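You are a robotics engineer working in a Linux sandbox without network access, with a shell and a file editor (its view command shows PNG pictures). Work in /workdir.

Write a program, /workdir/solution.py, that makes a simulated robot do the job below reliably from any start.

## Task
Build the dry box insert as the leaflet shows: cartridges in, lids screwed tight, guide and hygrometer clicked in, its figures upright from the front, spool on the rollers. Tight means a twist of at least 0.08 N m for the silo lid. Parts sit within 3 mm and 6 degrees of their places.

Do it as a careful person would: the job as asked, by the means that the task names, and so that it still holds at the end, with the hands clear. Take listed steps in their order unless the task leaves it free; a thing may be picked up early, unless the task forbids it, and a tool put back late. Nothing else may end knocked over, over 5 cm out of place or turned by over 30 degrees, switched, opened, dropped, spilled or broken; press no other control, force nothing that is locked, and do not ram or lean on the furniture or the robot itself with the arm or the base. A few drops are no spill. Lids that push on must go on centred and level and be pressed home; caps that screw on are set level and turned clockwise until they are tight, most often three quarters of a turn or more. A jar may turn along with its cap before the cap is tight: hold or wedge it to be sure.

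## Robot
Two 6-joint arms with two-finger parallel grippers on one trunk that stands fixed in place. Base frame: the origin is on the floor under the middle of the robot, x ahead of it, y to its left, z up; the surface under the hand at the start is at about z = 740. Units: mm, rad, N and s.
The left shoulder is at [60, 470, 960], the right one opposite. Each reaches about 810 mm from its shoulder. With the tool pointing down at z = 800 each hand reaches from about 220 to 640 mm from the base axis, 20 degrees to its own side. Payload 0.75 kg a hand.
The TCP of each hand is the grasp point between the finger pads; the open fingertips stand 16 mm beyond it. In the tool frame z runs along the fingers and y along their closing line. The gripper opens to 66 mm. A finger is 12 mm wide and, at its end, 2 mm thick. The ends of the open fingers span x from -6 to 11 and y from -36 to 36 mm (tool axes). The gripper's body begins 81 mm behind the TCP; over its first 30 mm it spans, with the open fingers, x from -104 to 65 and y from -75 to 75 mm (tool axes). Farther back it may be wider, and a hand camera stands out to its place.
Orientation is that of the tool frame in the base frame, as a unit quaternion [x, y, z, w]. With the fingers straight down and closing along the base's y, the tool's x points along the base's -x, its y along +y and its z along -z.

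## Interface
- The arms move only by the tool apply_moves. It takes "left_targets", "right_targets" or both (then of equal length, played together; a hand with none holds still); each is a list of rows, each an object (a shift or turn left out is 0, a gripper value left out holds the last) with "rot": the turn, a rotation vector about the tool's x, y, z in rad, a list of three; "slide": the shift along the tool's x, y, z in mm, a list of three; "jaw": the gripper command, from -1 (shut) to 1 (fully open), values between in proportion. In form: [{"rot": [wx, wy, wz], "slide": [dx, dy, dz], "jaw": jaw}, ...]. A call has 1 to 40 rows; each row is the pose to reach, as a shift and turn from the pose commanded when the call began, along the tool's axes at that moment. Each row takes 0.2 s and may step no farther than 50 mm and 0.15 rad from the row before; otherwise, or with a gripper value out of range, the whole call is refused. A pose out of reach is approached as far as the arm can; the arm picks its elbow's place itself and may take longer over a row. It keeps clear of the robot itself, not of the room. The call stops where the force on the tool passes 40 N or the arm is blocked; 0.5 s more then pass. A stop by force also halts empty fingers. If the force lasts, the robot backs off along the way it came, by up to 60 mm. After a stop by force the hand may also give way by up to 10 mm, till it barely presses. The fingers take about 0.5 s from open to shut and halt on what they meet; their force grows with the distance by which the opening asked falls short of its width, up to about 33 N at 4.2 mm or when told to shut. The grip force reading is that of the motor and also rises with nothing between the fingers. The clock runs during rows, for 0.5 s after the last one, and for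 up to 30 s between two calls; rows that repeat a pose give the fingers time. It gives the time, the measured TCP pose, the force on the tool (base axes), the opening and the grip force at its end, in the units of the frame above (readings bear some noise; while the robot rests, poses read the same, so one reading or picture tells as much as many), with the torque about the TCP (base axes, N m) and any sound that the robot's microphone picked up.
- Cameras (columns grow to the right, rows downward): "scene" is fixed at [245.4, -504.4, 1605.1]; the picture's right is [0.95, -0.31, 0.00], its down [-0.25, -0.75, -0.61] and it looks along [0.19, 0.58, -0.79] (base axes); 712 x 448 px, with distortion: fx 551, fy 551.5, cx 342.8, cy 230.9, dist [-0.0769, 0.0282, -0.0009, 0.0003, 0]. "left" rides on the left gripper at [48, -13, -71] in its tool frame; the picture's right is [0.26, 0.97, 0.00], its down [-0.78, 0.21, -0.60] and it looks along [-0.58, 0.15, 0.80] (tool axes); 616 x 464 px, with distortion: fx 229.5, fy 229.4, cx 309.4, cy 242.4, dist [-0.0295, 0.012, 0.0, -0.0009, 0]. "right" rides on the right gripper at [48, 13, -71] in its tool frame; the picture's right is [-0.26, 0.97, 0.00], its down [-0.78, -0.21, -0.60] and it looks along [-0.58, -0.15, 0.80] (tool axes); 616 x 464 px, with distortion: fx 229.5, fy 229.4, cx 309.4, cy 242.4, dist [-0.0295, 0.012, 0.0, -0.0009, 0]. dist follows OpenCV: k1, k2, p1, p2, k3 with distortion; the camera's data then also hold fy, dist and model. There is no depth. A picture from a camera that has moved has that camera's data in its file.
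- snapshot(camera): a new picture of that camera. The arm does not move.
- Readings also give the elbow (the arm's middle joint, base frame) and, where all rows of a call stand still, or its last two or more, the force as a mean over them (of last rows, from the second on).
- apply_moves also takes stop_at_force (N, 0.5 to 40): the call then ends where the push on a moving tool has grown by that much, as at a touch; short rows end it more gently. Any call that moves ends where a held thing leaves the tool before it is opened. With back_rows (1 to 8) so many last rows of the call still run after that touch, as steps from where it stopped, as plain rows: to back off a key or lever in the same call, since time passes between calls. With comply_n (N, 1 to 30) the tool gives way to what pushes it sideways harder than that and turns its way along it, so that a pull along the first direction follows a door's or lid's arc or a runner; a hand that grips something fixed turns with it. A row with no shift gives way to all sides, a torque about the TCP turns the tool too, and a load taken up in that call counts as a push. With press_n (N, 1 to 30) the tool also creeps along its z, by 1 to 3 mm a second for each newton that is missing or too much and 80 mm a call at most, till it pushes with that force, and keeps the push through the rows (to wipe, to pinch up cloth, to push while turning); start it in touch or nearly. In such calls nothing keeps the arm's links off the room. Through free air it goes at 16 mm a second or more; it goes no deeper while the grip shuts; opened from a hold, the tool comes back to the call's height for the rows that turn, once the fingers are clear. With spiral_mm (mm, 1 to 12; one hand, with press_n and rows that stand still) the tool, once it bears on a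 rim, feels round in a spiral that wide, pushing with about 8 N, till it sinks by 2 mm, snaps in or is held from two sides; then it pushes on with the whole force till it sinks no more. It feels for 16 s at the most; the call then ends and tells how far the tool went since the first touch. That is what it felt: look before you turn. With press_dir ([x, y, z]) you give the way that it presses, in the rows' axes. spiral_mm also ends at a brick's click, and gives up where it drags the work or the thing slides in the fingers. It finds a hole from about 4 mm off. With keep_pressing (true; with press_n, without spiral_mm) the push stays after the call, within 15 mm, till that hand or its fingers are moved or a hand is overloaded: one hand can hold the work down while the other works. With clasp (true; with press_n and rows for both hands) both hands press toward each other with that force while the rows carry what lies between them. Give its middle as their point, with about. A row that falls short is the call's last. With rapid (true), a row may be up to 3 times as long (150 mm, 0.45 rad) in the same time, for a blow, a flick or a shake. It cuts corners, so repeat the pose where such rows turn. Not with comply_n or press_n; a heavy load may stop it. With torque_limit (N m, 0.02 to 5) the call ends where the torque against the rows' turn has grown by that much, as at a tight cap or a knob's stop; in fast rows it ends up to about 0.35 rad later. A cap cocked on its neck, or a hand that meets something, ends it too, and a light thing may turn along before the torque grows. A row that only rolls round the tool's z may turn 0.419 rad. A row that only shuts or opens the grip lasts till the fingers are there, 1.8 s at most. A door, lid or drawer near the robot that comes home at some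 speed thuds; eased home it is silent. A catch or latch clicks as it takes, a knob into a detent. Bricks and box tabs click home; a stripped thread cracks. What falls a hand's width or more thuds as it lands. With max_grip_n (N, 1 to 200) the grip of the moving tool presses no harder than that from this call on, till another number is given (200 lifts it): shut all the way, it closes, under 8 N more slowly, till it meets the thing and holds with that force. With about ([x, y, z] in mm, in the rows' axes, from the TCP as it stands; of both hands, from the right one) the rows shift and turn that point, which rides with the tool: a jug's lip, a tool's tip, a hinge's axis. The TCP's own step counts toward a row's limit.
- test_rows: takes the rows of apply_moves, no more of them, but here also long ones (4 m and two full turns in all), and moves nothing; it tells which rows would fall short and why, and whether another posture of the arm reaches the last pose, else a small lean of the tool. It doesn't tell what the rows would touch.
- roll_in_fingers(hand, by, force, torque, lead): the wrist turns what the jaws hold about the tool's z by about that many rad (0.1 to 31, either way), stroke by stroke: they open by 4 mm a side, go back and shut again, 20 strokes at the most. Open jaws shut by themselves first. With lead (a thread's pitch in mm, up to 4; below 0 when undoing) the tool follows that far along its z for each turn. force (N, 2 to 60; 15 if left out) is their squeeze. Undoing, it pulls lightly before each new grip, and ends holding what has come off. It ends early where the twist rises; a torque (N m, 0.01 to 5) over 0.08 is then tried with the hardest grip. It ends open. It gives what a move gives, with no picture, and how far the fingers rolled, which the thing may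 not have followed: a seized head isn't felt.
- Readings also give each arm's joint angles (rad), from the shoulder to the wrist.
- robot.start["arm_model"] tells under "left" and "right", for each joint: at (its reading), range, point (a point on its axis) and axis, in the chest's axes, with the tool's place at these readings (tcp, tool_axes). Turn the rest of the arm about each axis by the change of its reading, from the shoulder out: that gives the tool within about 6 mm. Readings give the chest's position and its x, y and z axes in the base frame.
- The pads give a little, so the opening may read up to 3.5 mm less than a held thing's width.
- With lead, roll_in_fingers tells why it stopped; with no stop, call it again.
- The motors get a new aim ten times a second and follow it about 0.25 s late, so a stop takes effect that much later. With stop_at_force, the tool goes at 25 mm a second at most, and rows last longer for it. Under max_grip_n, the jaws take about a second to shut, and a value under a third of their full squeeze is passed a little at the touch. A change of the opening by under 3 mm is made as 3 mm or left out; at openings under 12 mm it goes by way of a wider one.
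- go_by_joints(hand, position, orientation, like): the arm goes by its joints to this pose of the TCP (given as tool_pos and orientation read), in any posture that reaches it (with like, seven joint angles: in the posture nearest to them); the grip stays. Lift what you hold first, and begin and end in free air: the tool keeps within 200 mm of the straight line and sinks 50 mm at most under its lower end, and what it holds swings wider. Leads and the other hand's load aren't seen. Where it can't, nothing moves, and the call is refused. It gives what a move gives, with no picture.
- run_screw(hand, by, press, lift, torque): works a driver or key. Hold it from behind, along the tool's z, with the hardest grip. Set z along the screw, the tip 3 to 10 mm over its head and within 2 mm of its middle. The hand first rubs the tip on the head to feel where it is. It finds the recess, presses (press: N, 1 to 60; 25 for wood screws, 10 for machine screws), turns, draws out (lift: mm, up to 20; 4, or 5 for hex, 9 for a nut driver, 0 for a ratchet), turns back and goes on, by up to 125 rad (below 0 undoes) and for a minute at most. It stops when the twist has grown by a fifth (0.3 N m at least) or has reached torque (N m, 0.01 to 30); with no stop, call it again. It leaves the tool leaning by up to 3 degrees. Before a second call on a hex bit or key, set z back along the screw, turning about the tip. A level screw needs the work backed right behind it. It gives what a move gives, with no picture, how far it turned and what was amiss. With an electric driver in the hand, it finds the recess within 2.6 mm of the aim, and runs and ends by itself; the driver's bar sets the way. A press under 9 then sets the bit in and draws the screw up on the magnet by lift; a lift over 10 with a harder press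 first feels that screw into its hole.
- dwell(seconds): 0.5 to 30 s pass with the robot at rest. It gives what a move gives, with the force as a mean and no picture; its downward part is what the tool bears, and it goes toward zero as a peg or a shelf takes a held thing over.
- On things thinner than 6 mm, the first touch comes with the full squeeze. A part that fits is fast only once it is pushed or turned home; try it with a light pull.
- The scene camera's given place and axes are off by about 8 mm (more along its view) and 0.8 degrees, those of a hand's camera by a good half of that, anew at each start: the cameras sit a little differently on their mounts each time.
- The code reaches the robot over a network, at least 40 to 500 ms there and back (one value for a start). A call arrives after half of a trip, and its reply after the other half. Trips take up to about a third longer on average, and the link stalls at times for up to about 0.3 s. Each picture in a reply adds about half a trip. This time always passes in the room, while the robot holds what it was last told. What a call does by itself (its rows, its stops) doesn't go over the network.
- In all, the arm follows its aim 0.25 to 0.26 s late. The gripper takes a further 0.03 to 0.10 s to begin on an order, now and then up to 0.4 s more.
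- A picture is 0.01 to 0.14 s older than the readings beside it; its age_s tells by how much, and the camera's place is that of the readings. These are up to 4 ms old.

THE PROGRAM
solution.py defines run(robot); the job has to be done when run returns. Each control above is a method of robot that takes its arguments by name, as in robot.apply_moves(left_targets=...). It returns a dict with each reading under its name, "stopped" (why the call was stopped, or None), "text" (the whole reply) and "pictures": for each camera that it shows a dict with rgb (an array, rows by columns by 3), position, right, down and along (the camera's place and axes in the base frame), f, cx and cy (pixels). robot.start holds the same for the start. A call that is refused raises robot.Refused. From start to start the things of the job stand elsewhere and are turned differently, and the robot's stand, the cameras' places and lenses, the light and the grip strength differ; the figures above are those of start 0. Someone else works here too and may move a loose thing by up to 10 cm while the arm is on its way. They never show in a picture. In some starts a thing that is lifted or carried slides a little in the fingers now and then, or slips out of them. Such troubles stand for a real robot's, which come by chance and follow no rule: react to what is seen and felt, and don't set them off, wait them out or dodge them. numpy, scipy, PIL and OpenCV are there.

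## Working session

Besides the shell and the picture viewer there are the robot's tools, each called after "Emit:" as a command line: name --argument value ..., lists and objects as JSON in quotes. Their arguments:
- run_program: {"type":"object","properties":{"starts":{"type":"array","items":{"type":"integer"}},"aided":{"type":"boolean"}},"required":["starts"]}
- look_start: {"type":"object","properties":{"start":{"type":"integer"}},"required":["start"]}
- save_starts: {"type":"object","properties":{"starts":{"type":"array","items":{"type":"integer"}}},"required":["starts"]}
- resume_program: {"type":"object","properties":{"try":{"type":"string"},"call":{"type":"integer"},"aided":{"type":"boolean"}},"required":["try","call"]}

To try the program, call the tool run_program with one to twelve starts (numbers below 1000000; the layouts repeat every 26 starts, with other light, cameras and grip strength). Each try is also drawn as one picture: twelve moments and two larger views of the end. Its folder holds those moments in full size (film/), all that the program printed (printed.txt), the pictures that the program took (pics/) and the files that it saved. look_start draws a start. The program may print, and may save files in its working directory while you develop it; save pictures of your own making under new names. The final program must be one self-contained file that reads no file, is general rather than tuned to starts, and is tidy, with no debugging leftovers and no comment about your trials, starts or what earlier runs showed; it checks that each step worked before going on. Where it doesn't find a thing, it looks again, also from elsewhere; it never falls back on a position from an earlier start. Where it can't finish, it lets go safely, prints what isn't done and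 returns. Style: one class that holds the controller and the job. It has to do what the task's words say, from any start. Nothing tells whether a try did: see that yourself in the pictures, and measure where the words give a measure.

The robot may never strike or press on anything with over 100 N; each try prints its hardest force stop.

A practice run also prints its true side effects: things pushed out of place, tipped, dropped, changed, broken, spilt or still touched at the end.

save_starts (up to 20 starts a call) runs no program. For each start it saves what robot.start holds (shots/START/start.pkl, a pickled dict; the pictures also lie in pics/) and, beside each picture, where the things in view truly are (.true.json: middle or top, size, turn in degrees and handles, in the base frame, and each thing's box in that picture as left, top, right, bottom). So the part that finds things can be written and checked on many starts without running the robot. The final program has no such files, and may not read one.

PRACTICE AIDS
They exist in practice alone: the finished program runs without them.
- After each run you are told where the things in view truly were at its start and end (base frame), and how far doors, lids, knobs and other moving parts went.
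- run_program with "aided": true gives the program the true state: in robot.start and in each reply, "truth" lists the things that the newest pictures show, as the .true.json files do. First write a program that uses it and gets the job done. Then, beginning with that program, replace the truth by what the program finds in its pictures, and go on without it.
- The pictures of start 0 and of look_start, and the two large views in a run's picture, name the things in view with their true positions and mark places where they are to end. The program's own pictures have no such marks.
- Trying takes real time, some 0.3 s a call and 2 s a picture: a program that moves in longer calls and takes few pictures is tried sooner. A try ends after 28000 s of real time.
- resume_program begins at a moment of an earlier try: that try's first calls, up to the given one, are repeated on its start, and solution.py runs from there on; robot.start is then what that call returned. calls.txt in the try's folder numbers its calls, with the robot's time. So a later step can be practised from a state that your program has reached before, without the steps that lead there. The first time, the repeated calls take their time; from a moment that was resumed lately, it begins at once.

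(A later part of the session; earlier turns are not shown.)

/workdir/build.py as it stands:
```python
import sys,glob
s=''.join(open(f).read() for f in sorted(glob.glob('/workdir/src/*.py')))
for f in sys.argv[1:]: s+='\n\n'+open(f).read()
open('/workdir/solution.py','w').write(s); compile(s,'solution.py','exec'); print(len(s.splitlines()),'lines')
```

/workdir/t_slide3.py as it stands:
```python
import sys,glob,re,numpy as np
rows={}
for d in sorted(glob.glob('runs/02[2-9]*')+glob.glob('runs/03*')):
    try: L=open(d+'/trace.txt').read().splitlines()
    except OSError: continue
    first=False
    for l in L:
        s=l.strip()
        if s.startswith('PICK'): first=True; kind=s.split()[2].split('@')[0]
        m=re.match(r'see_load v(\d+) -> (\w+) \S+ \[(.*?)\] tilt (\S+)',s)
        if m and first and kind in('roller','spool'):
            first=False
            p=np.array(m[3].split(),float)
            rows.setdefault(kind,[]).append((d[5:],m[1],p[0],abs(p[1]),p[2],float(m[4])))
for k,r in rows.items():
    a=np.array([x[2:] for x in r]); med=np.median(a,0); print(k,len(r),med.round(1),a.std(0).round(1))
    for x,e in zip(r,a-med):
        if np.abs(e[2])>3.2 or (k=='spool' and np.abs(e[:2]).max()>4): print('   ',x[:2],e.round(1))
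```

```bash
cd /workdir && grep -n "Slip injected" runs/033_start117/trace.txt runs/033_start111/trace.txt; awk '/BUILD roller/{c++} c>=1' runs/033_start117/trace.txt | grep -v "see_chassis" | head -90 | cut -c1-200
```

```text
runs/033_start117/trace.txt:40:  PRINT Slip injected 0 roller [428. 302. 781.]
runs/033_start111/trace.txt:49:  PRINT Slip injected 0 roller [426. 252. 782.]
runs/033_start111/trace.txt:106:  PRINT Slip injected 0 cartridge [ 489. -231.  764.]
runs/033_start111/trace.txt:154:  PRINT Slip injected 0 lid [ 663. -281.  764.]
runs/033_start111/trace.txt:273:  PRINT Slip injected 0 hygrometer [ 622. -104.  762.]
runs/033_start111/trace.txt:312:  PRINT Slip injected 0 guide [427. 359. 767.]
runs/033_start111/trace.txt:375:  PRINT Slip injected 0 spool [641. 316. 836.]
BUILD roller [40.  0. 22.]  #66 t128
 PICK left roller@[425. 296. 762.] [428. 295. 770.]  #66 t128
  see v28 roller@[425. 296. 762.] -> True 0.87/129 
  see v29 roller@[428. 301. 761.] -> True 0.88/119 
  see v30 roller@[428. 302. 761.] 2.00 0.03 -> True 0.73/94 
  PRINT Slip injected 0 roller [428. 302. 781.]
PRINT Setback: the roller has slipped out of the fingers.
RECOVER   #78 t144
 LOSE left roller@[431. 302. 785.]  #80 t148
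  survey v31 -> None 0.89/263 spool@[604. 322. 815.] guide@[493. 390. 744.] roller@[461. 348. 762.] cartridge@[467. -23. 740.] lid@[ 532. -199.  740.] cartridge@[ 469. -223.  740.] hygrometer@[563. -8
 lose  -> False  
BUILD roller [40.  0. 22.]  #84 t154
 PICK left roller@[430. 301. 762.] [432. 300. 770.]  #84 t154
  see v32 roller@[430. 301. 762.] -> True 0.83/116 
  see v33 roller@[429. 301. 761.] -> True 0.88/126 
  see v34 roller@[429. 302. 761.] 2.00 0.03 -> True 0.77/105 
  SAID stopped in row 4 (left hand): the held thing left the tool; the commanded pose is now the measured one
PRINT Setback: the roller has slipped out of the fingers.
RECOVER   #93 t166
 FAR left [ 2.7 -0.8  6.5] at [431. 301. 900.]
 LOSE left roller@[428. 303. 792.]  #95 t169
  survey v35 -> None 0.87/259 spool@[604. 322. 815.] guide@[493. 390. 744.] roller@[461. 348. 762.] cartridge@[467. -23. 740.] lid@[ 532. -199.  740.] cartridge@[ 469. -223.  740.] hygrometer@[563. -8
 lose  -> False  
BUILD roller [40.  0. 22.]  #100 t177
 PICK left roller@[429. 303. 762.] [432. 301. 770.]  #100 t177
  see v36 roller@[429. 303. 762.] -> True 0.88/122 
  see v37 roller@[429. 303. 761.] -> True 0.87/122 
  see v38 roller@[429. 303. 761.] 2.00 0.03 -> True 0.76/105 
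 pick  -> True  open 20.7 pitch 0
 HOVER left [40.  0. 22.]  #109 t188
  see_load v39 -> True 0.72/93 [1.6 0.4 8.1] tilt 89.0
  see_load v40 -> True 0.72/93 [1.7 0.4 8.2] tilt 88.7
 lower left [40.  0. 22.] 9 -> True  [ 0.5 -0.1  9.9] F[-5.  8.  2.]
 lower left [40.  0. 22.] 0 -> True  [-0.5  1.1 -0.8] F[-2.  4.  8.]
 SITS left roller@[385. -72. 761.] [40.  0. 22.] 0  #117 t202
  see v41 roller@[385. -72. 762.] 3 0.10 (3 0.04) -> True 0.92/99 [41.  0. 21.]
 sits  -> True   TRUE[40.   0.5 22. ] y-90 t7
BUILD roller [-40.   0.  22.]  #118 t202
 PICK left roller@[461. 348. 762.] [462. 344. 769.]  #118 t202
  see v42 roller@[461. 348. 762.] -> True 0.88/119 
  see v43 roller@[462. 348. 761.] -> True 0.81/114 
  see v44 roller@[462. 348. 762.] 2.00 0.03 -> True 0.72/97 
 pick  -> True  open 20.7 pitch 20
 HOVER left [-40.   0.  22.]  #127 t215
  SAID stopped in row 10 (left hand): the held thing left the tool; the commanded pose is now the measured one
PRINT Setback: the roller has slipped out of the fingers.
RECOVER   #128 t218
 LOSE left roller@[425. 244. 799.]  #130 t221
  survey v45 -> None 0.97/90 spool@[604. 322. 815.] guide@[493. 392. 744.] cartridge@[467. -23. 740.] lid@[ 532. -199.  740.] cartridge@[ 469. -223.  740.] hygrometer@[563. -87. 740.] lid@[ 638. -144.
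  survey v46 -> None 0.98/90 spool@[604. 322. 815.] guide@[494. 392. 744.] cartridge@[467. -23. 740.] lid@[ 532. -199.  740.] cartridge@[ 469. -223.  740.] hygrometer@[563. -87. 740.] lid@[ 638. -144.
  survey v47 -> None 0.90/287 spool@[604. 322. 815.] guide@[493. 392. 744.] cartridge@[467. -23. 740.] lid@[ 532. -199.  740.] cartridge@[ 469. -223.  740.] hygrometer@[563. -87. 740.] lid@[ 638. -144
  survey v48 -> None 0.98/86 spool@[604. 322. 815.] guide@[493. 392. 744.] cartridge@[467. -24. 740.] lid@[ 532. -199.  740.] cartridge@[ 469. -223.  740.] hygrometer@[563. -87. 740.] lid@[ 638. -144.
  survey v49 -> None 0.97/90 spool@[604. 322. 815.] guide@[494. 393. 744.] cartridge@[467. -24. 740.] lid@[ 532. -199.  740.] cartridge@[ 469. -223.  740.] hygrometer@[563. -87. 740.] lid@[ 638. -144.
  survey v50 -> None 0.86/219 spool@[604. 322. 815.] guide@[494. 393. 744.] cartridge@[467. -25. 740.] lid@[ 532. -199.  740.] cartridge@[ 469. -223.  740.] hygrometer@[563. -87. 740.] lid@[ 638. -144
  survey v51 -> None 1.00/142 spool@[604. 322. 815.] guide@[494. 393. 744.] cartridge@[467. -25. 740.] lid@[ 533. -200.  740.] cartridge@[ 469. -223.  740.] hygrometer@[563. -88. 740.] lid@[ 638. -145
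  survey v52 -> None 0.91/283 spool@[603. 321. 815.] guide@[492. 392. 744.] cartridge@[467. -25. 740.] lid@[ 533. -200.  740.] cartridge@[ 469. -223.  740.] hygrometer@[563. -88. 740.] lid@[ 638. -145
  survey v53 -> None 0.94/350 spool@[603. 321. 815.] guide@[492. 392. 744.] cartridge@[467. -25. 740.] lid@[ 533. -200.  740.] cartridge@[ 469. -223.  740.] hygrometer@[563. -88. 740.] lid@[ 638. -145
  survey v54 -> None 0.99/143 spool@[603. 321. 815.] guide@[492. 392. 744.] cartridge@[466. -25. 740.] lid@[ 533. -200.  740.] cartridge@[ 469. -223.  740.] hygrometer@[563. -90. 740.] lid@[ 638. -145
  survey v55 -> None 0.99/94 spool@[603. 321. 815.] guide@[493. 391. 744.] cartridge@[466. -25. 740.] lid@[ 533. -200.  740.] cartridge@[ 469. -223.  740.] hygrometer@[563. -90. 740.] lid@[ 638. -145.
  survey v56 -> None 0.40/70 spool@[603. 321. 815.] guide@[493. 391. 744.] cartridge@[466. -25. 740.] lid@[ 533. -200.  740.] cartridge@[ 469. -223.  740.] hygrometer@[563. -90. 740.] lid@[ 638. -145.
  survey v57 -> None 0.99/141 spool@[603. 321. 815.] guide@[493. 391. 744.] cartridge@[467. -24. 740.] lid@[ 533. -200.  740.] cartridge@[ 469. -223.  740.] hygrometer@[563. -90. 740.] lid@[ 638. -145
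  survey v58 -> None 0.99/140 spool@[603. 321. 815.] guide@[493. 391. 744.] cartridge@[467. -24. 740.] lid@[ 533. -198.  740.] cartridge@[ 470. -223.  740.] hygrometer@[565. -85. 740.] lid@[ 638. -145
  survey v59 -> None 1.00/142 spool@[603. 321. 815.] guide@[493. 391. 744.] cartridge@[467. -22. 740.] lid@[ 533. -198.  740.] cartridge@[ 469. -223.  740.] hygrometer@[564. -86. 740.] lid@[ 639. -142
  survey v60 -> None 1.00/142 spool@[603. 321. 815.] guide@[493. 391. 744.] cartridge@[467. -23. 740.] lid@[ 533. -199.  740.] cartridge@[ 469. -223.  740.] hygrometer@[564. -87. 740.] lid@[ 639. -143
  survey v61 -> None 0.94/101 spool@[603. 321. 815.] guide@[493. 391. 744.] cartridge@[467. -23. 740.] lid@[ 535. -197.  740.] cartridge@[ 470. -223.  740.] hygrometer@[564. -87. 740.] lid@[ 639. -143
  survey v62 -> None 1.00/96 spool@[603. 321. 815.] guide@[493. 391. 744.] cartridge@[467. -23. 740.] lid@[ 533. -200.  740.] cartridge@[ 469. -224.  740.] hygrometer@[564. -87. 740.] lid@[ 639. -143.
  survey v63 -> None 1.00/142 spool@[603. 321. 815.] guide@[493. 391. 744.] cartridge@[467. -23. 740.] lid@[ 533. -200.  740.] cartridge@[ 469. -224.  740.] hygrometer@[563. -88. 740.] lid@[ 638. -144
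  survey v64 -> None 0.97/138 spool@[603. 321. 815.] guide@[493. 391. 744.] cartridge@[467. -23. 740.] lid@[ 534. -196.  740.] cartridge@[ 470. -221.  740.] hygrometer@[566. -83. 740.] lid@[ 638. -144
  survey v65 -> None 0.96/122 spool@[603. 321. 815.] guide@[493. 391. 744.] cartridge@[467. -23. 740.] lid@[ 533. -196.  740.] cartridge@[ 469. -222.  740.] hygrometer@[564. -83. 740.] lid@[ 639. -139
  survey v66 -> None 1.00/142 spool@[603. 321. 815.] guide@[493. 391. 744.] cartridge@[467. -22. 740.] lid@[ 533. -198.  740.] cartridge@[ 469. -222.  740.] hygrometer@[563. -86. 740.] lid@[ 638. -142
  survey v67 -> None 0.00/0 spool@[603. 321. 815.] guide@[493. 391. 744.] cartridge@[467. -22. 740.] lid@[ 533. -198.  740.] cartridge@[ 469. -222.  740.] hygrometer@[563. -86. 740.] lid@[ 638. -142. 
  survey v68 -> None 1.00/143 spool@[603. 321. 815.] guide@[493. 391. 744.] cartridge@[467. -21. 740.] lid@[ 533. -198.  740.] cartridge@[ 469. -222.  740.] hygrometer@[564. -86. 740.] lid@[ 639. -142
  survey v69 -> None 1.00/142 spool@[603. 321. 815.] guide@[493. 391. 744.] cartridge@[468. -22. 740.] lid@[ 533. -198.  740.] cartridge@[ 469. -222.  740.] hygrometer@[564. -87. 740.] lid@[ 638. -142
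 lose  -> False  
BUILD roller [-40.   0.  22.]  #184 t366
 survey v70 -> None 0.98/90 spool@[603. 321. 815.] guide@[493. 392. 744.] cartridge@[468. -22. 740.] lid@[ 533. -198.  740.] cartridge@[ 469. -222.  740.] hygrometer@[564. -87. 740.] lid@[ 638. -142. 
 survey v71 -> None 0.90/287 spool@[604. 322. 815.] guide@[493. 392. 744.] cartridge@[467. -24. 740.] lid@[ 533. -198.  740.] cartridge@[ 469. -222.  740.] hygrometer@[564. -87. 740.] lid@[ 638. -142.
 survey v72 -> None 0.98/88 spool@[604. 322. 815.] guide@[493. 392. 744.] cartridge@[466. -24. 740.] lid@[ 533. -198.  740.] cartridge@[ 469. -222.  740.] hygrometer@[564. -87. 740.] lid@[ 638. -142. 
 survey v73 -> None 0.96/90 spool@[604. 322. 815.] guide@[494. 393. 744.] cartridge@[466. -24. 740.] lid@[ 533. -198.  740.] cartridge@[ 469. -222.  740.] hygrometer@[564. -87. 740.] lid@[ 638. -142. 
 survey v74 -> None 0.86/213 spool@[604. 322. 815.] guide@[494. 393. 744.] cartridge@[468. -25. 740.] lid@[ 533. -198.  740.] cartridge@[ 469. -222.  740.] hygrometer@[564. -87. 740.] lid@[ 638. -142.
 survey v75 -> None 1.00/142 spool@[604. 322. 815.] guide@[494. 393. 744.] cartridge@[468. -25. 740.] lid@[ 533. -199.  740.] cartridge@[ 469. -222.  740.] hygrometer@[563. -88. 740.] lid@[ 637. -144.
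 survey v76 -> None 0.90/274 spool@[603. 321. 815.] guide@[492. 392. 744.] cartridge@[468. -25. 740.] lid@[ 533. -199.  740.] cartridge@[ 469. -222.  740.] hygrometer@[563. -88. 740.] lid@[ 637. -144.
 survey v77 -> None 0.92/342 spool@[603. 321. 815.] guide@[492. 392. 744.] cartridge@[468. -25. 740.] lid@[ 533. -199.  740.] cartridge@[ 469. -222.  740.] hygrometer@[563. -88. 740.] lid@[ 637. -144.
 survey v78 -> None 0.99/143 spool@[603. 321. 815.] guide@[492. 392. 744.] cartridge@[466. -25. 740.] lid@[ 533. -199.  740.] cartridge@[ 469. -222.  740.] hygrometer@[563. -90. 740.] lid@[ 637. -144.
 survey v79 -> None 1.00/95 spool@[603. 321. 815.] guide@[494. 392. 744.] cartridge@[466. -25. 740.] lid@[ 533. -199.  740.] cartridge@[ 469. -222.  740.] hygrometer@[563. -90. 740.] lid@[ 637. -144. 
 survey v80 -> None 0.42/68 spool@[603. 321. 815.] guide@[494. 392. 744.] cartridge@[466. -25. 740.] lid@[ 533. -199.  740.] cartridge@[ 469. -222.  740.] hygrometer@[563. -90. 740.] lid@[ 637. -144. 
 survey v81 -> None 0.99/141 spool@[603. 321. 815.] guide@[494. 392. 744.] cartridge@[467. -24. 740.] lid@[ 533. -199.  740.] cartridge@[ 469. -222.  740.] hygrometer@[563. -90. 740.] lid@[ 637. -144.
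 survey v82 -> None 0.91/97 spool@[603. 321. 815.] guide@[494. 392. 744.] cartridge@[467. -24. 740.] lid@[ 533. -198.  740.] cartridge@[ 469. -222.  740.] hygrometer@[563. -90. 740.] lid@[ 637. -144. 
 survey v83 -> None 1.00/143 spool@[603. 321. 815.] guide@[494. 392. 744.] cartridge@[467. -23. 740.] lid@[ 533. -199.  740.] cartridge@[ 469. -223.  740.] hygrometer@[564. -86. 740.] lid@[ 639. -143.
 survey v84 -> None 1.00/142 spool@[603. 321. 815.] guide@[494. 392. 744.] cartridge@[467. -24. 740.] lid@[ 533. -200.  740.] cartridge@[ 469. -223.  740.] hygrometer@[564. -88. 740.] lid@[ 639. -144.
```

```bash
cd /workdir && awk '/BUILD roller/{c++} c>=1' runs/033_start111/trace.txt | grep -v "see_chassis" | head -70 | cut -c1-200
```

```text
BUILD roller [40.  0. 22.]  #60 t110
 PICK left roller@[422. 248. 762.] [425. 248. 770.]  #60 t110
  see v24 roller@[422. 248. 762.] -> True 0.83/128 
  see v25 roller@[425. 253. 761.] -> True 0.83/119 
  see v26 roller@[426. 253. 761.] 2.00 0.03 -> True 0.73/101 
  SAID stopped in row 3 (left hand): the held thing left the tool; the commanded pose is now the measured one
PRINT Setback: the roller has slipped out of the fingers.
RECOVER   #69 t123
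 LOSE left roller@[425. 253. 783.]  #71 t126
  survey v27 -> None 0.77/139 guide@[429. 361. 744.] roller@[427. 308. 762.] spool@[642. 307. 815.] lid@[ 563. -186.  740.] cartridge@[ 489. -231.  740.] cartridge@[ 417. -194.  740.] lid@[ 663. -285.
 lose  -> False  
BUILD roller [40.  0. 22.]  #76 t134
 PICK left roller@[425. 252. 762.] [428. 252. 770.]  #76 t134
  see v28 roller@[425. 252. 762.] -> True 0.79/135 
  see v29 roller@[425. 253. 760.] -> True 0.85/121 
  see v30 roller@[425. 253. 760.] 2.00 0.03 -> True 0.72/98 
  PRINT Slip injected 0 roller [426. 252. 782.]
PRINT Setback: the roller has slipped out of the fingers.
RECOVER   #88 t146
 LOSE left roller@[426. 252. 784.]  #90 t150
  survey v31 -> None 0.77/139 guide@[429. 361. 744.] roller@[427. 308. 762.] spool@[642. 307. 815.] lid@[ 563. -186.  740.] cartridge@[ 489. -231.  740.] cartridge@[ 417. -194.  740.] lid@[ 663. -285.
 lose  -> False  
BUILD roller [40.  0. 22.]  #94 t157
 PICK left roller@[426. 252. 762.] [429. 251. 770.]  #94 t157
  see v32 roller@[426. 252. 762.] -> True 0.76/130 
  see v33 roller@[426. 252. 761.] -> True 0.86/124 
  see v34 roller@[426. 252. 761.] 2.00 0.03 -> True 0.71/99 
  SAID stopped in row 4 (left hand): the held thing left the tool; the commanded pose is now the measured one
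PRINT Setback: the roller has slipped out of the fingers.
RECOVER   #103 t168
 FAR left [ 2.1 -1.2  6.8] at [429. 250. 900.]
 LOSE left roller@[426. 250. 789.]  #105 t171
  survey v35 -> None 0.77/139 guide@[429. 360. 744.] roller@[426. 305. 762.] spool@[642. 307. 815.] lid@[ 563. -186.  740.] cartridge@[ 489. -231.  740.] cartridge@[ 417. -194.  740.] lid@[ 663. -285.
 lose  -> False  
BUILD roller [40.  0. 22.]  #110 t178
 PICK left roller@[425. 251. 762.] [428. 251. 770.]  #110 t178
  see v36 roller@[425. 251. 762.] -> True 0.91/128 
  see v37 roller@[425. 251. 761.] -> True 0.84/120 
  see v38 roller@[426. 251. 761.] 2.00 0.03 -> True 0.71/98 
 pick  -> True  open 20.5 pitch 0
 HOVER left [40.  0. 22.]  #119 t188
  see_load v39 -> True 0.75/94 [3.6 0.2 6.8] tilt 89.2
  see_load v40 -> True 0.76/96 [3.6 0.2 6.7] tilt 89.1
 lower left [40.  0. 22.] 9 -> True  [ 0.2 -0.   9. ] F[-6.  8.  2.]
 lower left [40.  0. 22.] 0 -> True  [ 0.  -0.9 -0.8] F[-3.  5.  5.]
 SITS left roller@[416. -37. 761.] [40.  0. 22.] 0  #127 t203
  see v41 roller@[416. -36. 762.] 3 0.10 (3 0.04) -> True 0.84/103 [40. -0. 22.]
 sits  -> True   TRUE[40.4 -1.2 22. ] y-91 t7
BUILD roller [-40.   0.  22.]  #128 t203
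 PICK left roller@[427. 305. 762.] [430. 302. 769.]  #128 t203
  see v42 roller@[427. 305. 762.] -> True 0.89/125 
  see v43 roller@[427. 306. 760.] -> True 0.86/121 
  see v44 roller@[427. 306. 761.] 2.00 0.03 -> True 0.69/94 
 pick  -> True  open 20.5 pitch 20
 HOVER left [-40.   0.  22.]  #137 t216
  see_load v45 -> True 0.69/86 [2.9 0.3 8.5] tilt 89.4
  see_load v46 -> True 0.74/93 [2.9 0.4 8.6] tilt 89.5
 lower left [-40.   0.  22.] 9 -> True  [ 0.  -0.2  8.5] F[ 1. -3.  2.]
 lower left [-40.   0.  22.] 0 -> True  [-0.2 -0.1 -1.2] F[ 1. -2.  4.]
 SITS left roller@[346.   3. 761.] [-40.   0.  22.] 0  #145 t230
  see v47 roller@[346.   3. 762.] 3 0.10 (3 0.04) -> True 0.96/133 [-40.   0.  21.]
 sits  -> True   TRUE[-39.4   0.3  22. ] y-90 t19 TRUE[40.4 -1.2 22. ] y-91 t7
BUILD cartridge [-99.   0.   5.]  #146 t230
 PICK right cartridge@[ 489. -231.  740.] [ 492. -229.  794.]  #146 t230
  see v48 cartridge@[ 489. -231.  740.] -> True 0.81/71 
  see v49 cartridge@[ 488. -232.  741.] -> True 0.91/81 
  see v50 cartridge@[ 488. -231.  741.] 2.00 0.03 -> True 0.93/85 
  PRINT Slip injected 0 cartridge [ 489. -231.  764.]
PRINT Setback: the cartridge has slipped out of the fingers.
RECOVER   #159 t257
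```

```bash
cd /workdir && grep -c "left the tool" runs/*/trace.txt | grep -v ":0"; grep -B3 "left the tool" runs/032*/trace.txt | cut -c1-190 | head -60; sed -n 60,110p runs/033_start111/calls.txt
```

```text
runs/032_start111/trace.txt:1
runs/032_start113/trace.txt:1
runs/033_start111/trace.txt:2
runs/033_start117/trace.txt:2
runs/032_start111/trace.txt-  see_load v95 -> True 0.52/56 [ 2.8 -0.6 69.8] tilt 0.6
runs/032_start111/trace.txt-  see_chassis v95 -> False 0.25/48 [0. 0. 0.]
runs/032_start111/trace.txt-  SEEK_CHASSIS left  #349 t637
runs/032_start111/trace.txt:   SAID heard: thud | stopped in row 11 (left hand): the held thing left the tool; the commanded pose is now the measured one
--
runs/032_start113/trace.txt-  see_chassis v99 -> True 0.62/117 [-0.1  0.  -0.1]
runs/032_start113/trace.txt-  see_load v100 -> False 0.06/4 [-8.2 -0.  63.7] tilt 10.1
runs/032_start113/trace.txt-  see_chassis v100 -> True 0.54/83 [-0.1 -0.   0. ]
runs/032_start113/trace.txt: SAID stopped in row 1 (left hand): the held thing left the tool; the commanded pose is now the measured one
60 110.1 s snapshot
61 114.9 s apply_moves
62 115.9 s apply_moves
63 115.9 s snapshot
64 117.9 s apply_moves
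65 118.0 s snapshot
66 119.6 s apply_moves
67 119.7 s snapshot
68 120.8 s apply_moves
69 122.6 s apply_moves
70 123.7 s apply_moves
71 126.0 s apply_moves
72 127.0 s go_by_joints
73 129.3 s apply_moves
74 129.4 s snapshot
75 132.6 s apply_moves
76 133.5 s apply_moves
77 136.5 s apply_moves
78 137.4 s apply_moves
79 137.5 s snapshot
80 139.3 s apply_moves
81 139.3 s snapshot
82 141.0 s apply_moves
83 141.1 s snapshot
84 142.2 s apply_moves
85 143.3 s apply_moves
86 144.3 s apply_moves
87 145.5 s apply_moves
88 146.4 s apply_moves
89 147.6 s apply_moves
90 150.0 s apply_moves
91 152.5 s apply_moves
92 152.5 s snapshot
93 156.1 s apply_moves
94 157.1 s apply_moves
95 160.0 s apply_moves
96 160.8 s apply_moves
97 160.9 s snapshot
98 162.6 s apply_moves
99 162.6 s snapshot
100 164.3 s apply_moves
101 164.4 s snapshot
102 165.4 s apply_moves
103 167.6 s apply_moves
104 168.6 s apply_moves
105 170.9 s apply_moves
106 171.9 s go_by_joints
107 174.2 s apply_moves
108 174.3 s snapshot
109 177.4 s apply_moves
110 178.3 s apply_moves
```

```bash
cd /workdir && diff <(head -60 runs/032_start111/trace.txt | cut -c1-170) <(head -60 runs/033_start111/trace.txt| cut -c1-170) | head -70; diff <(head -75 runs/032_start111/calls.txt) <(head -75 runs/033_start111/calls.txt) | head -20; diff -r src src_ctx8a
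```

```text
2c2
<  find_mount left -> True 1.00/160 
---
>  find_mount left -> True 0.99/159 
4,5c4,5
<   see_chassis v1 -> False 0.08/57 [0. 0. 0.]
<   see_chassis v2 -> False 0.09/68 [0. 0. 0.]
---
>   see_chassis v1 -> False 0.08/64 [0. 0. 0.]
>   see_chassis v2 -> False 0.10/73 [0. 0. 0.]
7,14c7,14
<   see_chassis v3 [ -14. -220.  308.] -> False 0.21/116 [0. 0. 0.]
<   see_chassis v3 [ -14. -220.  308.] -> True 0.74/394 [-12.7 -20.7   0.9]
<  see_chassis v4 -> True 0.67/420 [-0.3  1.6  0.6]
<  see_chassis v5 -> True 0.69/538 [0.  1.4 0.7]
<  see_chassis v6 -> True 0.66/426 [ 0.1  0.5 -0.3]
<  see_chassis v7 -> True 0.65/451 [-0.6  0.3  0.1]
<  survey v8 -> None 0.76/136 guide@[426. 354. 744.] roller@[423. 301. 763.] roller@[421. 247. 763.]
<  survey v9 -> None 0.91/280 guide@[426. 354. 744.] roller@[423. 301. 763.] roller@[421. 247. 763.] spool@[641. 306. 815.]
---
>   see_chassis v3 [ -15. -220.  309.] -> False 0.23/128 [0. 0. 0.]
>   see_chassis v3 [ -15. -220.  309.] -> True 0.73/388 [-13.1 -19.4   0.8]
>  see_chassis v4 -> True 0.66/416 [-0.6  0.9  0.4]
>  see_chassis v5 -> True 0.71/555 [0.4 2.  1.1]
>  see_chassis v6 -> True 0.67/431 [ 0.6  0.4 -0.3]
>  see_chassis v7 -> True 0.66/454 [-0.4  0.2  0.1]
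>  survey v8 -> None 0.77/138 guide@[426. 355. 744.] roller@[422. 248. 762.] roller@[424. 303. 762.]
>  survey v9 -> None 0.91/280 guide@[426. 355. 744.] roller@[422. 248. 762.] roller@[424. 303. 762.] spool@[642. 307. 815.]
17,37c17,38
<   see_chassis v11 -> True 0.71/563 [2.8 7.5 0.8]
<  see_chassis v12 -> True 0.72/554 [-0.4 -0.4 -0.1]
<  see_chassis v13 -> True 0.70/457 [ 0.3 -0.2  0.1]
<  see_chassis v14 -> True 0.73/537 [-0.2  0.1 -0.1]
<  see_chassis v15 -> True 0.74/564 [-0.2 -0.2 -0.1]
<  survey v16 -> None 0.79/102 guide@[426. 354. 744.] roller@[423. 301. 763.] roller@[421. 247. 763.] spool@[641. 306. 815.] lid@[ 562. -186.  740.] cartridge@[ 488. -231. 
<  survey v17 -> None 0.94/119 guide@[426. 354. 744.] roller@[423. 301. 763.] roller@[421. 247. 763.] spool@[641. 306. 815.] lid@[ 563. -185.  740.] cartridge@[ 489. -230. 
<  survey v18 -> None 0.88/98 guide@[426. 354. 744.] roller@[423. 301. 763.] roller@[421. 247. 763.] spool@[641. 306. 815.] lid@[ 563. -185.  740.] cartridge@[ 490. -231.  
<  survey v19 -> None 0.94/119 guide@[426. 354. 744.] roller@[423. 301. 763.] roller@[421. 247. 763.] spool@[641. 306. 815.] lid@[ 563. -184.  740.] cartridge@[ 489. -231. 
<  STAND_CHASSIS   #46 t85
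<   DRAG left [-96.  -1.  44.] 37 ..  #46 t85
<    see_chassis v20 -> True 0.68/476 [-0.   0.1 -0. ]
<    see_chassis v21 -> True 0.67/433 [ 0.2 -0.1 -0. ]
<    see_chassis v22 -> True 0.71/504 [ 0.5  0.1 -0. ]
<   drag  -> None  [382.4 -15.7 -29.2]
< BUILD roller [40.  0. 22.]  #58 t105
<  PICK left roller@[421. 247. 763.] [424. 247. 771.]  #58 t105
<   see v23 roller@[421. 247. 763.] -> True 0.85/131 
<   see v24 roller@[425. 253. 761.] -> True 0.85/121 
<   see v25 roller@[425. 253. 761.] 2.00 0.03 -> True 0.74/103 
<   PRINT Slip injected 0 roller [426. 254. 782.]
---
>   see_chassis v11 -> True 0.71/565 [2.5 6.6 0.7]
>  see_chassis v12 -> True 0.72/549 [-0.4 -0.3 -0.1]
>  see_chassis v13 -> True 0.67/438 [ 0.1 -0.1  0. ]
>  see_chassis v14 -> True 0.71/525 [-0.1  0.2 -0. ]
>  see_chassis v15 -> True 0.72/554 [-0.3 -0.1 -0.1]
>  survey v16 -> None 0.78/100 guide@[426. 355. 744.] roller@[422. 248. 762.] roller@[424. 303. 762.] spool@[642. 307. 815.] lid@[ 562. -185.  740.] cartridge@[ 489. -231. 
>  survey v17 -> None 0.93/118 guide@[426. 355. 744.] roller@[422. 248. 762.] roller@[424. 303. 762.] spool@[642. 307. 815.] lid@[ 563. -185.  740.] cartridge@[ 489. -231. 
>  survey v18 -> None 0.90/102 guide@[426. 355. 744.] roller@[422. 248. 762.] roller@[424. 303. 762.] spool@[642. 307. 815.] lid@[ 564. -185.  740.] cartridge@[ 490. -231. 
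>  survey v19 -> None 0.94/120 guide@[426. 355. 744.] roller@[422. 248. 762.] roller@[424. 303. 762.] spool@[642. 307. 815.] lid@[ 564. -185.  740.] cartridge@[ 489. -230. 
>  survey v20 -> None 0.99/141 guide@[426. 355. 744.] roller@[422. 248. 762.] roller@[424. 303. 762.] spool@[642. 307. 815.] lid@[ 563. -186.  740.] cartridge@[ 489. -231. 
>  STAND_CHASSIS   #48 t88
>   DRAG left [-96.  -1.  44.] 37 ..  #48 t88
>    see_chassis v21 -> True 0.71/497 [-0.1  0.  -0. ]
>    see_chassis v22 -> True 0.69/442 [ 0.2 -0.1 -0. ]
>    see_chassis v23 -> True 0.72/508 [ 0.   0.5 -0.1]
>   drag  -> None  [381.2 -16.8 -29.3]
> BUILD roller [40.  0. 22.]  #60 t110
>  PICK left roller@[422. 248. 762.] [425. 248. 770.]  #60 t110
>   see v24 roller@[422. 248. 762.] -> True 0.83/128 
8c8
< 8 19.6 s apply_moves
---
> 8 19.7 s apply_moves
10,16c10,16
< 10 21.1 s apply_moves
< 11 21.2 s snapshot
< 12 28.0 s apply_moves
< 13 28.1 s snapshot
< 14 30.6 s apply_moves
< 15 30.7 s snapshot
< 16 33.9 s apply_moves
---
> 10 21.2 s apply_moves
> 11 21.3 s snapshot
> 12 28.1 s apply_moves
> 13 28.2 s snapshot
> 14 30.8 s apply_moves
> 15 30.8 s snapshot
> 16 33.8 s apply_moves
diff -r src/n_find.py src_ctx8a/n_find.py
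19c19
<         """Fits the held thing, which may have slid down, in its own hand's picture. Tells whether it was there."""
---
>         """Fits the held thing in its own hand's picture. Tells whether it was there."""
25,30c25,27
<         down, wide = -self.camera(view)[2, :3], (20, 16, 12, 8, 6, 4, 3, 2, 2)
<         fit = fit_shape(view, form, prior, doubt, (), (5, 4, 3, 2, 2))
<         for slide in (0, 8, 16, 24):
<             other = fit_shape(view, form, pose(slide * down) @ prior, 6 * doubt, (), wide)
<             if other["count"] > fit["count"] and (not slide or other["share"] > fit["share"] + 0.08):
<                 fit = other
---
>         fit = max((fit_shape(view, form, prior, doubt * scale, (), reaches)
>                    for scale, reaches in ((1, (5, 4, 3, 2, 2)), (6, (20, 16, 12, 8, 6, 4, 3, 2, 2)))),
>                   key=lambda one: one["count"])
diff -r src/q_fit.py src_ctx8a/q_fit.py
9c9
<         """Takes the held thing to a height over its seat, unless it has clicked in. Tells whether it got there."""
---
>         """Takes the held thing to a height over its seat. Tells whether it got there."""
12,13c12
<         if not self.joined:
<             self.move(hand, self.over(hand, arm.load.kind, arm.held, goal), speed=0.5, free=False, **options)
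---
>         self.move(hand, self.over(hand, arm.load.kind, arm.held, goal), speed=0.5, free=False, **options)
30,31d28
<                 if self.joined:
<                     return
54c51
<             if not self.joined and self.height(hand, seat) > spec.unfast + (1.7 if kind == "lid" else 4.5):
---
>             if self.height(hand, seat) > spec.unfast + (1.7 if kind == "lid" else 4.5):
56c53
<             if self.joined or self.height(hand, seat) < spec.unfast + 4.5:
---
>             if self.height(hand, seat) < spec.unfast + 4.5:
diff -r src/r_job.py src_ctx8a/r_job.py
29,31d28
<             elif thing and thing is self.part and self.joined:
<                 self.let_go(hand)
<                 continue
```

```bash
cd /workdir && grep -h "Setback\|Slip inj" runs/032_start117/trace.txt | head; echo; awk '/BUILD roller/{c++} c>=1' runs/032_start117/trace.txt | grep -v "see_chassis" | head -40 | cut -c1-170; ls runs/033_start117
```

```text
  PRINT Slip injected 0 roller [427. 300. 782.]
PRINT Setback: the roller has slipped out of the fingers.
  PRINT Slip injected 0 cartridge [ 469. -223.  763.]
PRINT Setback: the cartridge has slipped out of the fingers.
  PRINT Slip injected 0 lid [ 532. -200.  764.]
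PRINT Setback: the lid has slipped out of the fingers.
  PRINT Slip injected 0 hygrometer [564. -88. 764.]
PRINT Setback: the hygrometer has slipped out of the fingers.
  PRINT Slip injected 0 guide [491. 389. 767.]
  PRINT Slip injected 0 spool [602. 322. 836.]

BUILD roller [40.  0. 22.]  #60 t122
 PICK left roller@[425. 296. 762.] [428. 294. 770.]  #60 t122
  see v24 roller@[425. 296. 762.] -> True 0.86/127 
  see v25 roller@[429. 301. 761.] -> True 0.88/120 
  see v26 roller@[429. 301. 761.] 2.00 0.03 -> True 0.78/103 
  PRINT Slip injected 0 roller [427. 300. 782.]
PRINT Setback: the roller has slipped out of the fingers.
RECOVER   #72 t138
 LOSE left roller@[428. 299. 784.]  #74 t141
  survey v27 -> None 0.89/256 spool@[605. 322. 815.] guide@[493. 388. 744.] roller@[461. 346. 763.] cartridge@[467. -23. 740.] hygrometer@[563. -87. 740.] lid@[ 532. -199
 lose  -> False  
BUILD roller [40.  0. 22.]  #78 t148
 PICK left roller@[427. 301. 762.] [430. 299. 770.]  #78 t148
  see v28 roller@[427. 301. 762.] -> True 0.88/123 
  see v29 roller@[427. 301. 761.] -> True 0.87/118 
  see v30 roller@[427. 301. 761.] 2.00 0.03 -> True 0.76/97 
 pick  -> True  open 20.7 pitch 0
 HOVER left [40.  0. 22.]  #87 t158
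  see_load v31 -> True 0.76/81 [2.5 0.4 9.3] tilt 89.2
  see_load v32 -> True 0.72/77 [2.4 0.4 9.4] tilt 89.2
 lower left [40.  0. 22.] 9 -> True  [-0.3 -0.3  9. ] F[-4.  7.  2.]
 lower left [40.  0. 22.] 0 -> True  [-0.2  0.  -0.7] F[-5.  9.  8.]
 SITS left roller@[389. -75. 761.] [40.  0. 22.] 0  #95 t172
  see v33 roller@[389. -75. 762.] 3 0.10 (3 0.04) -> True 0.93/101 [41.  0. 22.]
 sits  -> True   TRUE[39.6  0.1 22. ] y-90 t8
BUILD roller [-40.   0.  22.]  #96 t172
 PICK left roller@[460. 347. 762.] [461. 343. 769.]  #96 t172
  see v34 roller@[460. 347. 762.] -> True 0.90/121 
  see v35 roller@[460. 347. 761.] -> True 0.83/115 
  see v36 roller@[460. 347. 762.] 2.00 0.03 -> True 0.68/92 
 pick  -> True  open 20.7 pitch 20
 HOVER left [-40.   0.  22.]  #105 t185
  see_load v37 -> True 0.70/70 [5.4 0.5 8.4] tilt 89.3
  see_load v38 -> True 0.81/81 [5.4 0.5 8.4] tilt 89.4
 lower left [-40.   0.  22.] 9 -> True  [-0.4  0.7  8.5] F[-4.  5.  2.]
 lower left [-40.   0.  22.] 0 -> True  [ 0.6  0.1 -0.9] F[-5.  9.  4.]
 SITS left roller@[336. -16. 761.] [-40.   0.  22.] 0  #113 t199
  see v39 roller@[335. -16. 762.] 3 0.10 (3 0.04) -> True 0.97/138 [-40.   0.  21.]
 sits  -> True   TRUE[-40.5   0.9  22. ] y-90 t23 TRUE[39.6  0.1 22. ] y-90 t7
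BUILD cartridge [-99.   0.   5.]  #114 t199
calls.txt
film
film.png
log.pkl
pics
printed.txt
solution.py
trace.txt
```

```bash
cd /workdir && python3 t_slide3.py; cat t_slide2.py; python3 build.py x/trace.py
```

```text
roller 215 [3.2 0.4 8.  nan] [4.4 0.1 1.9 nan]
    ('022_start39', '30') [ 1.4 -0.2  4.9  nan]
    ('022_start45', '24') [-0.8  0.   7.2  nan]
    ('022_start50', '25') [ 0.8  0.  10.9  nan]
    ('022_start51', '33') [ 1.2 -0.1 11.9  nan]
    ('023_start52', '33') [0.8 0.  4.7 nan]
    ('023_start53', '24') [-1.6 -0.1 -3.7  nan]
    ('023_start55', '27') [ 0.  -0.3 -5.1  nan]
    ('024_start55', '27') [ 0.5 -0.3 -3.9  nan]
    ('026_start76', '28') [ 1.1 -0.1 10.   nan]
    ('026_start99', '27') [-0.7  0.   6.6  nan]
    ('031_start145', '29') [-11.6   0.2   3.7   nan]
    ('032_start116', '37') [ 1.  -0.2  8.   nan]
spool 101 [ 1.3 45.7  3.6 -0.4] [1.  0.3 1.8 3.7]
    ('022_start47', '78') [-3.3 -0.2  5.4 11.6]
    ('022_start50', '85') [ 0.1 -0.4 -4.  -3.2]
    ('023_start57', '86') [ 0.1 -0.2 -4.  -3. ]
    ('024_start55', '92') [ 0.  -0.1 -3.7 -2.8]
    ('025_start73', '86') [-4.1 -1.1  7.2  9. ]
    ('026_start99', '82') [-3.1 -0.6  5.7 11.6]
    ('027_start125', '80') [-3.3 -1.1  7.   9. ]
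    ('031_start151', '78') [-1.9  0.7  6.1 13. ]
    ('031_start158', '84') [  3.7  -1.    3.4 -13.2]
import sys,glob,re,numpy as np
H={'cartridge':50,'lid':18,'hygrometer':18,'guide':58}
rows={}
for d in sorted(glob.glob('runs/02[2-9]*')+glob.glob('runs/03*')):
    try: L=open(d+'/trace.txt').read().splitlines()
    except OSError: continue
    first=False
    for l in L:
        s=l.strip()
        if s.startswith('PICK'): first=True; kind=s.split()[2].split('@')[0]
        m=re.match(r'pick +-> True +open (\S+) pitch (\S+)',s)
        if m: pitch=float(m[2])
        m=re.match(r'see_load v(\d+) -> (\w+) \S+ \[(.*?)\] tilt (\S+)',s)
        if m and first and kind in H:
            first=False
            p=np.array(m[3].split(),float); t=np.radians(float(m[4]))
            g=p+H[kind]*np.array([np.sin(t),0,-np.cos(t)])
            rows.setdefault(kind,[]).append((d[5:],m[1],g[0],g[2],abs(np.degrees(t))-pitch))
for k,r in rows.items():
    a=np.array([x[2:] for x in r]); med=np.median(a,0); print(k,len(r),med.round(1),a.std(0).round(1))
    for x,e in zip(r,a-med):
        if np.abs(e[:2]).max()>3.5 or abs(e[2])>5: print('   ',x[:2],e.round(1))
1945 lines
```

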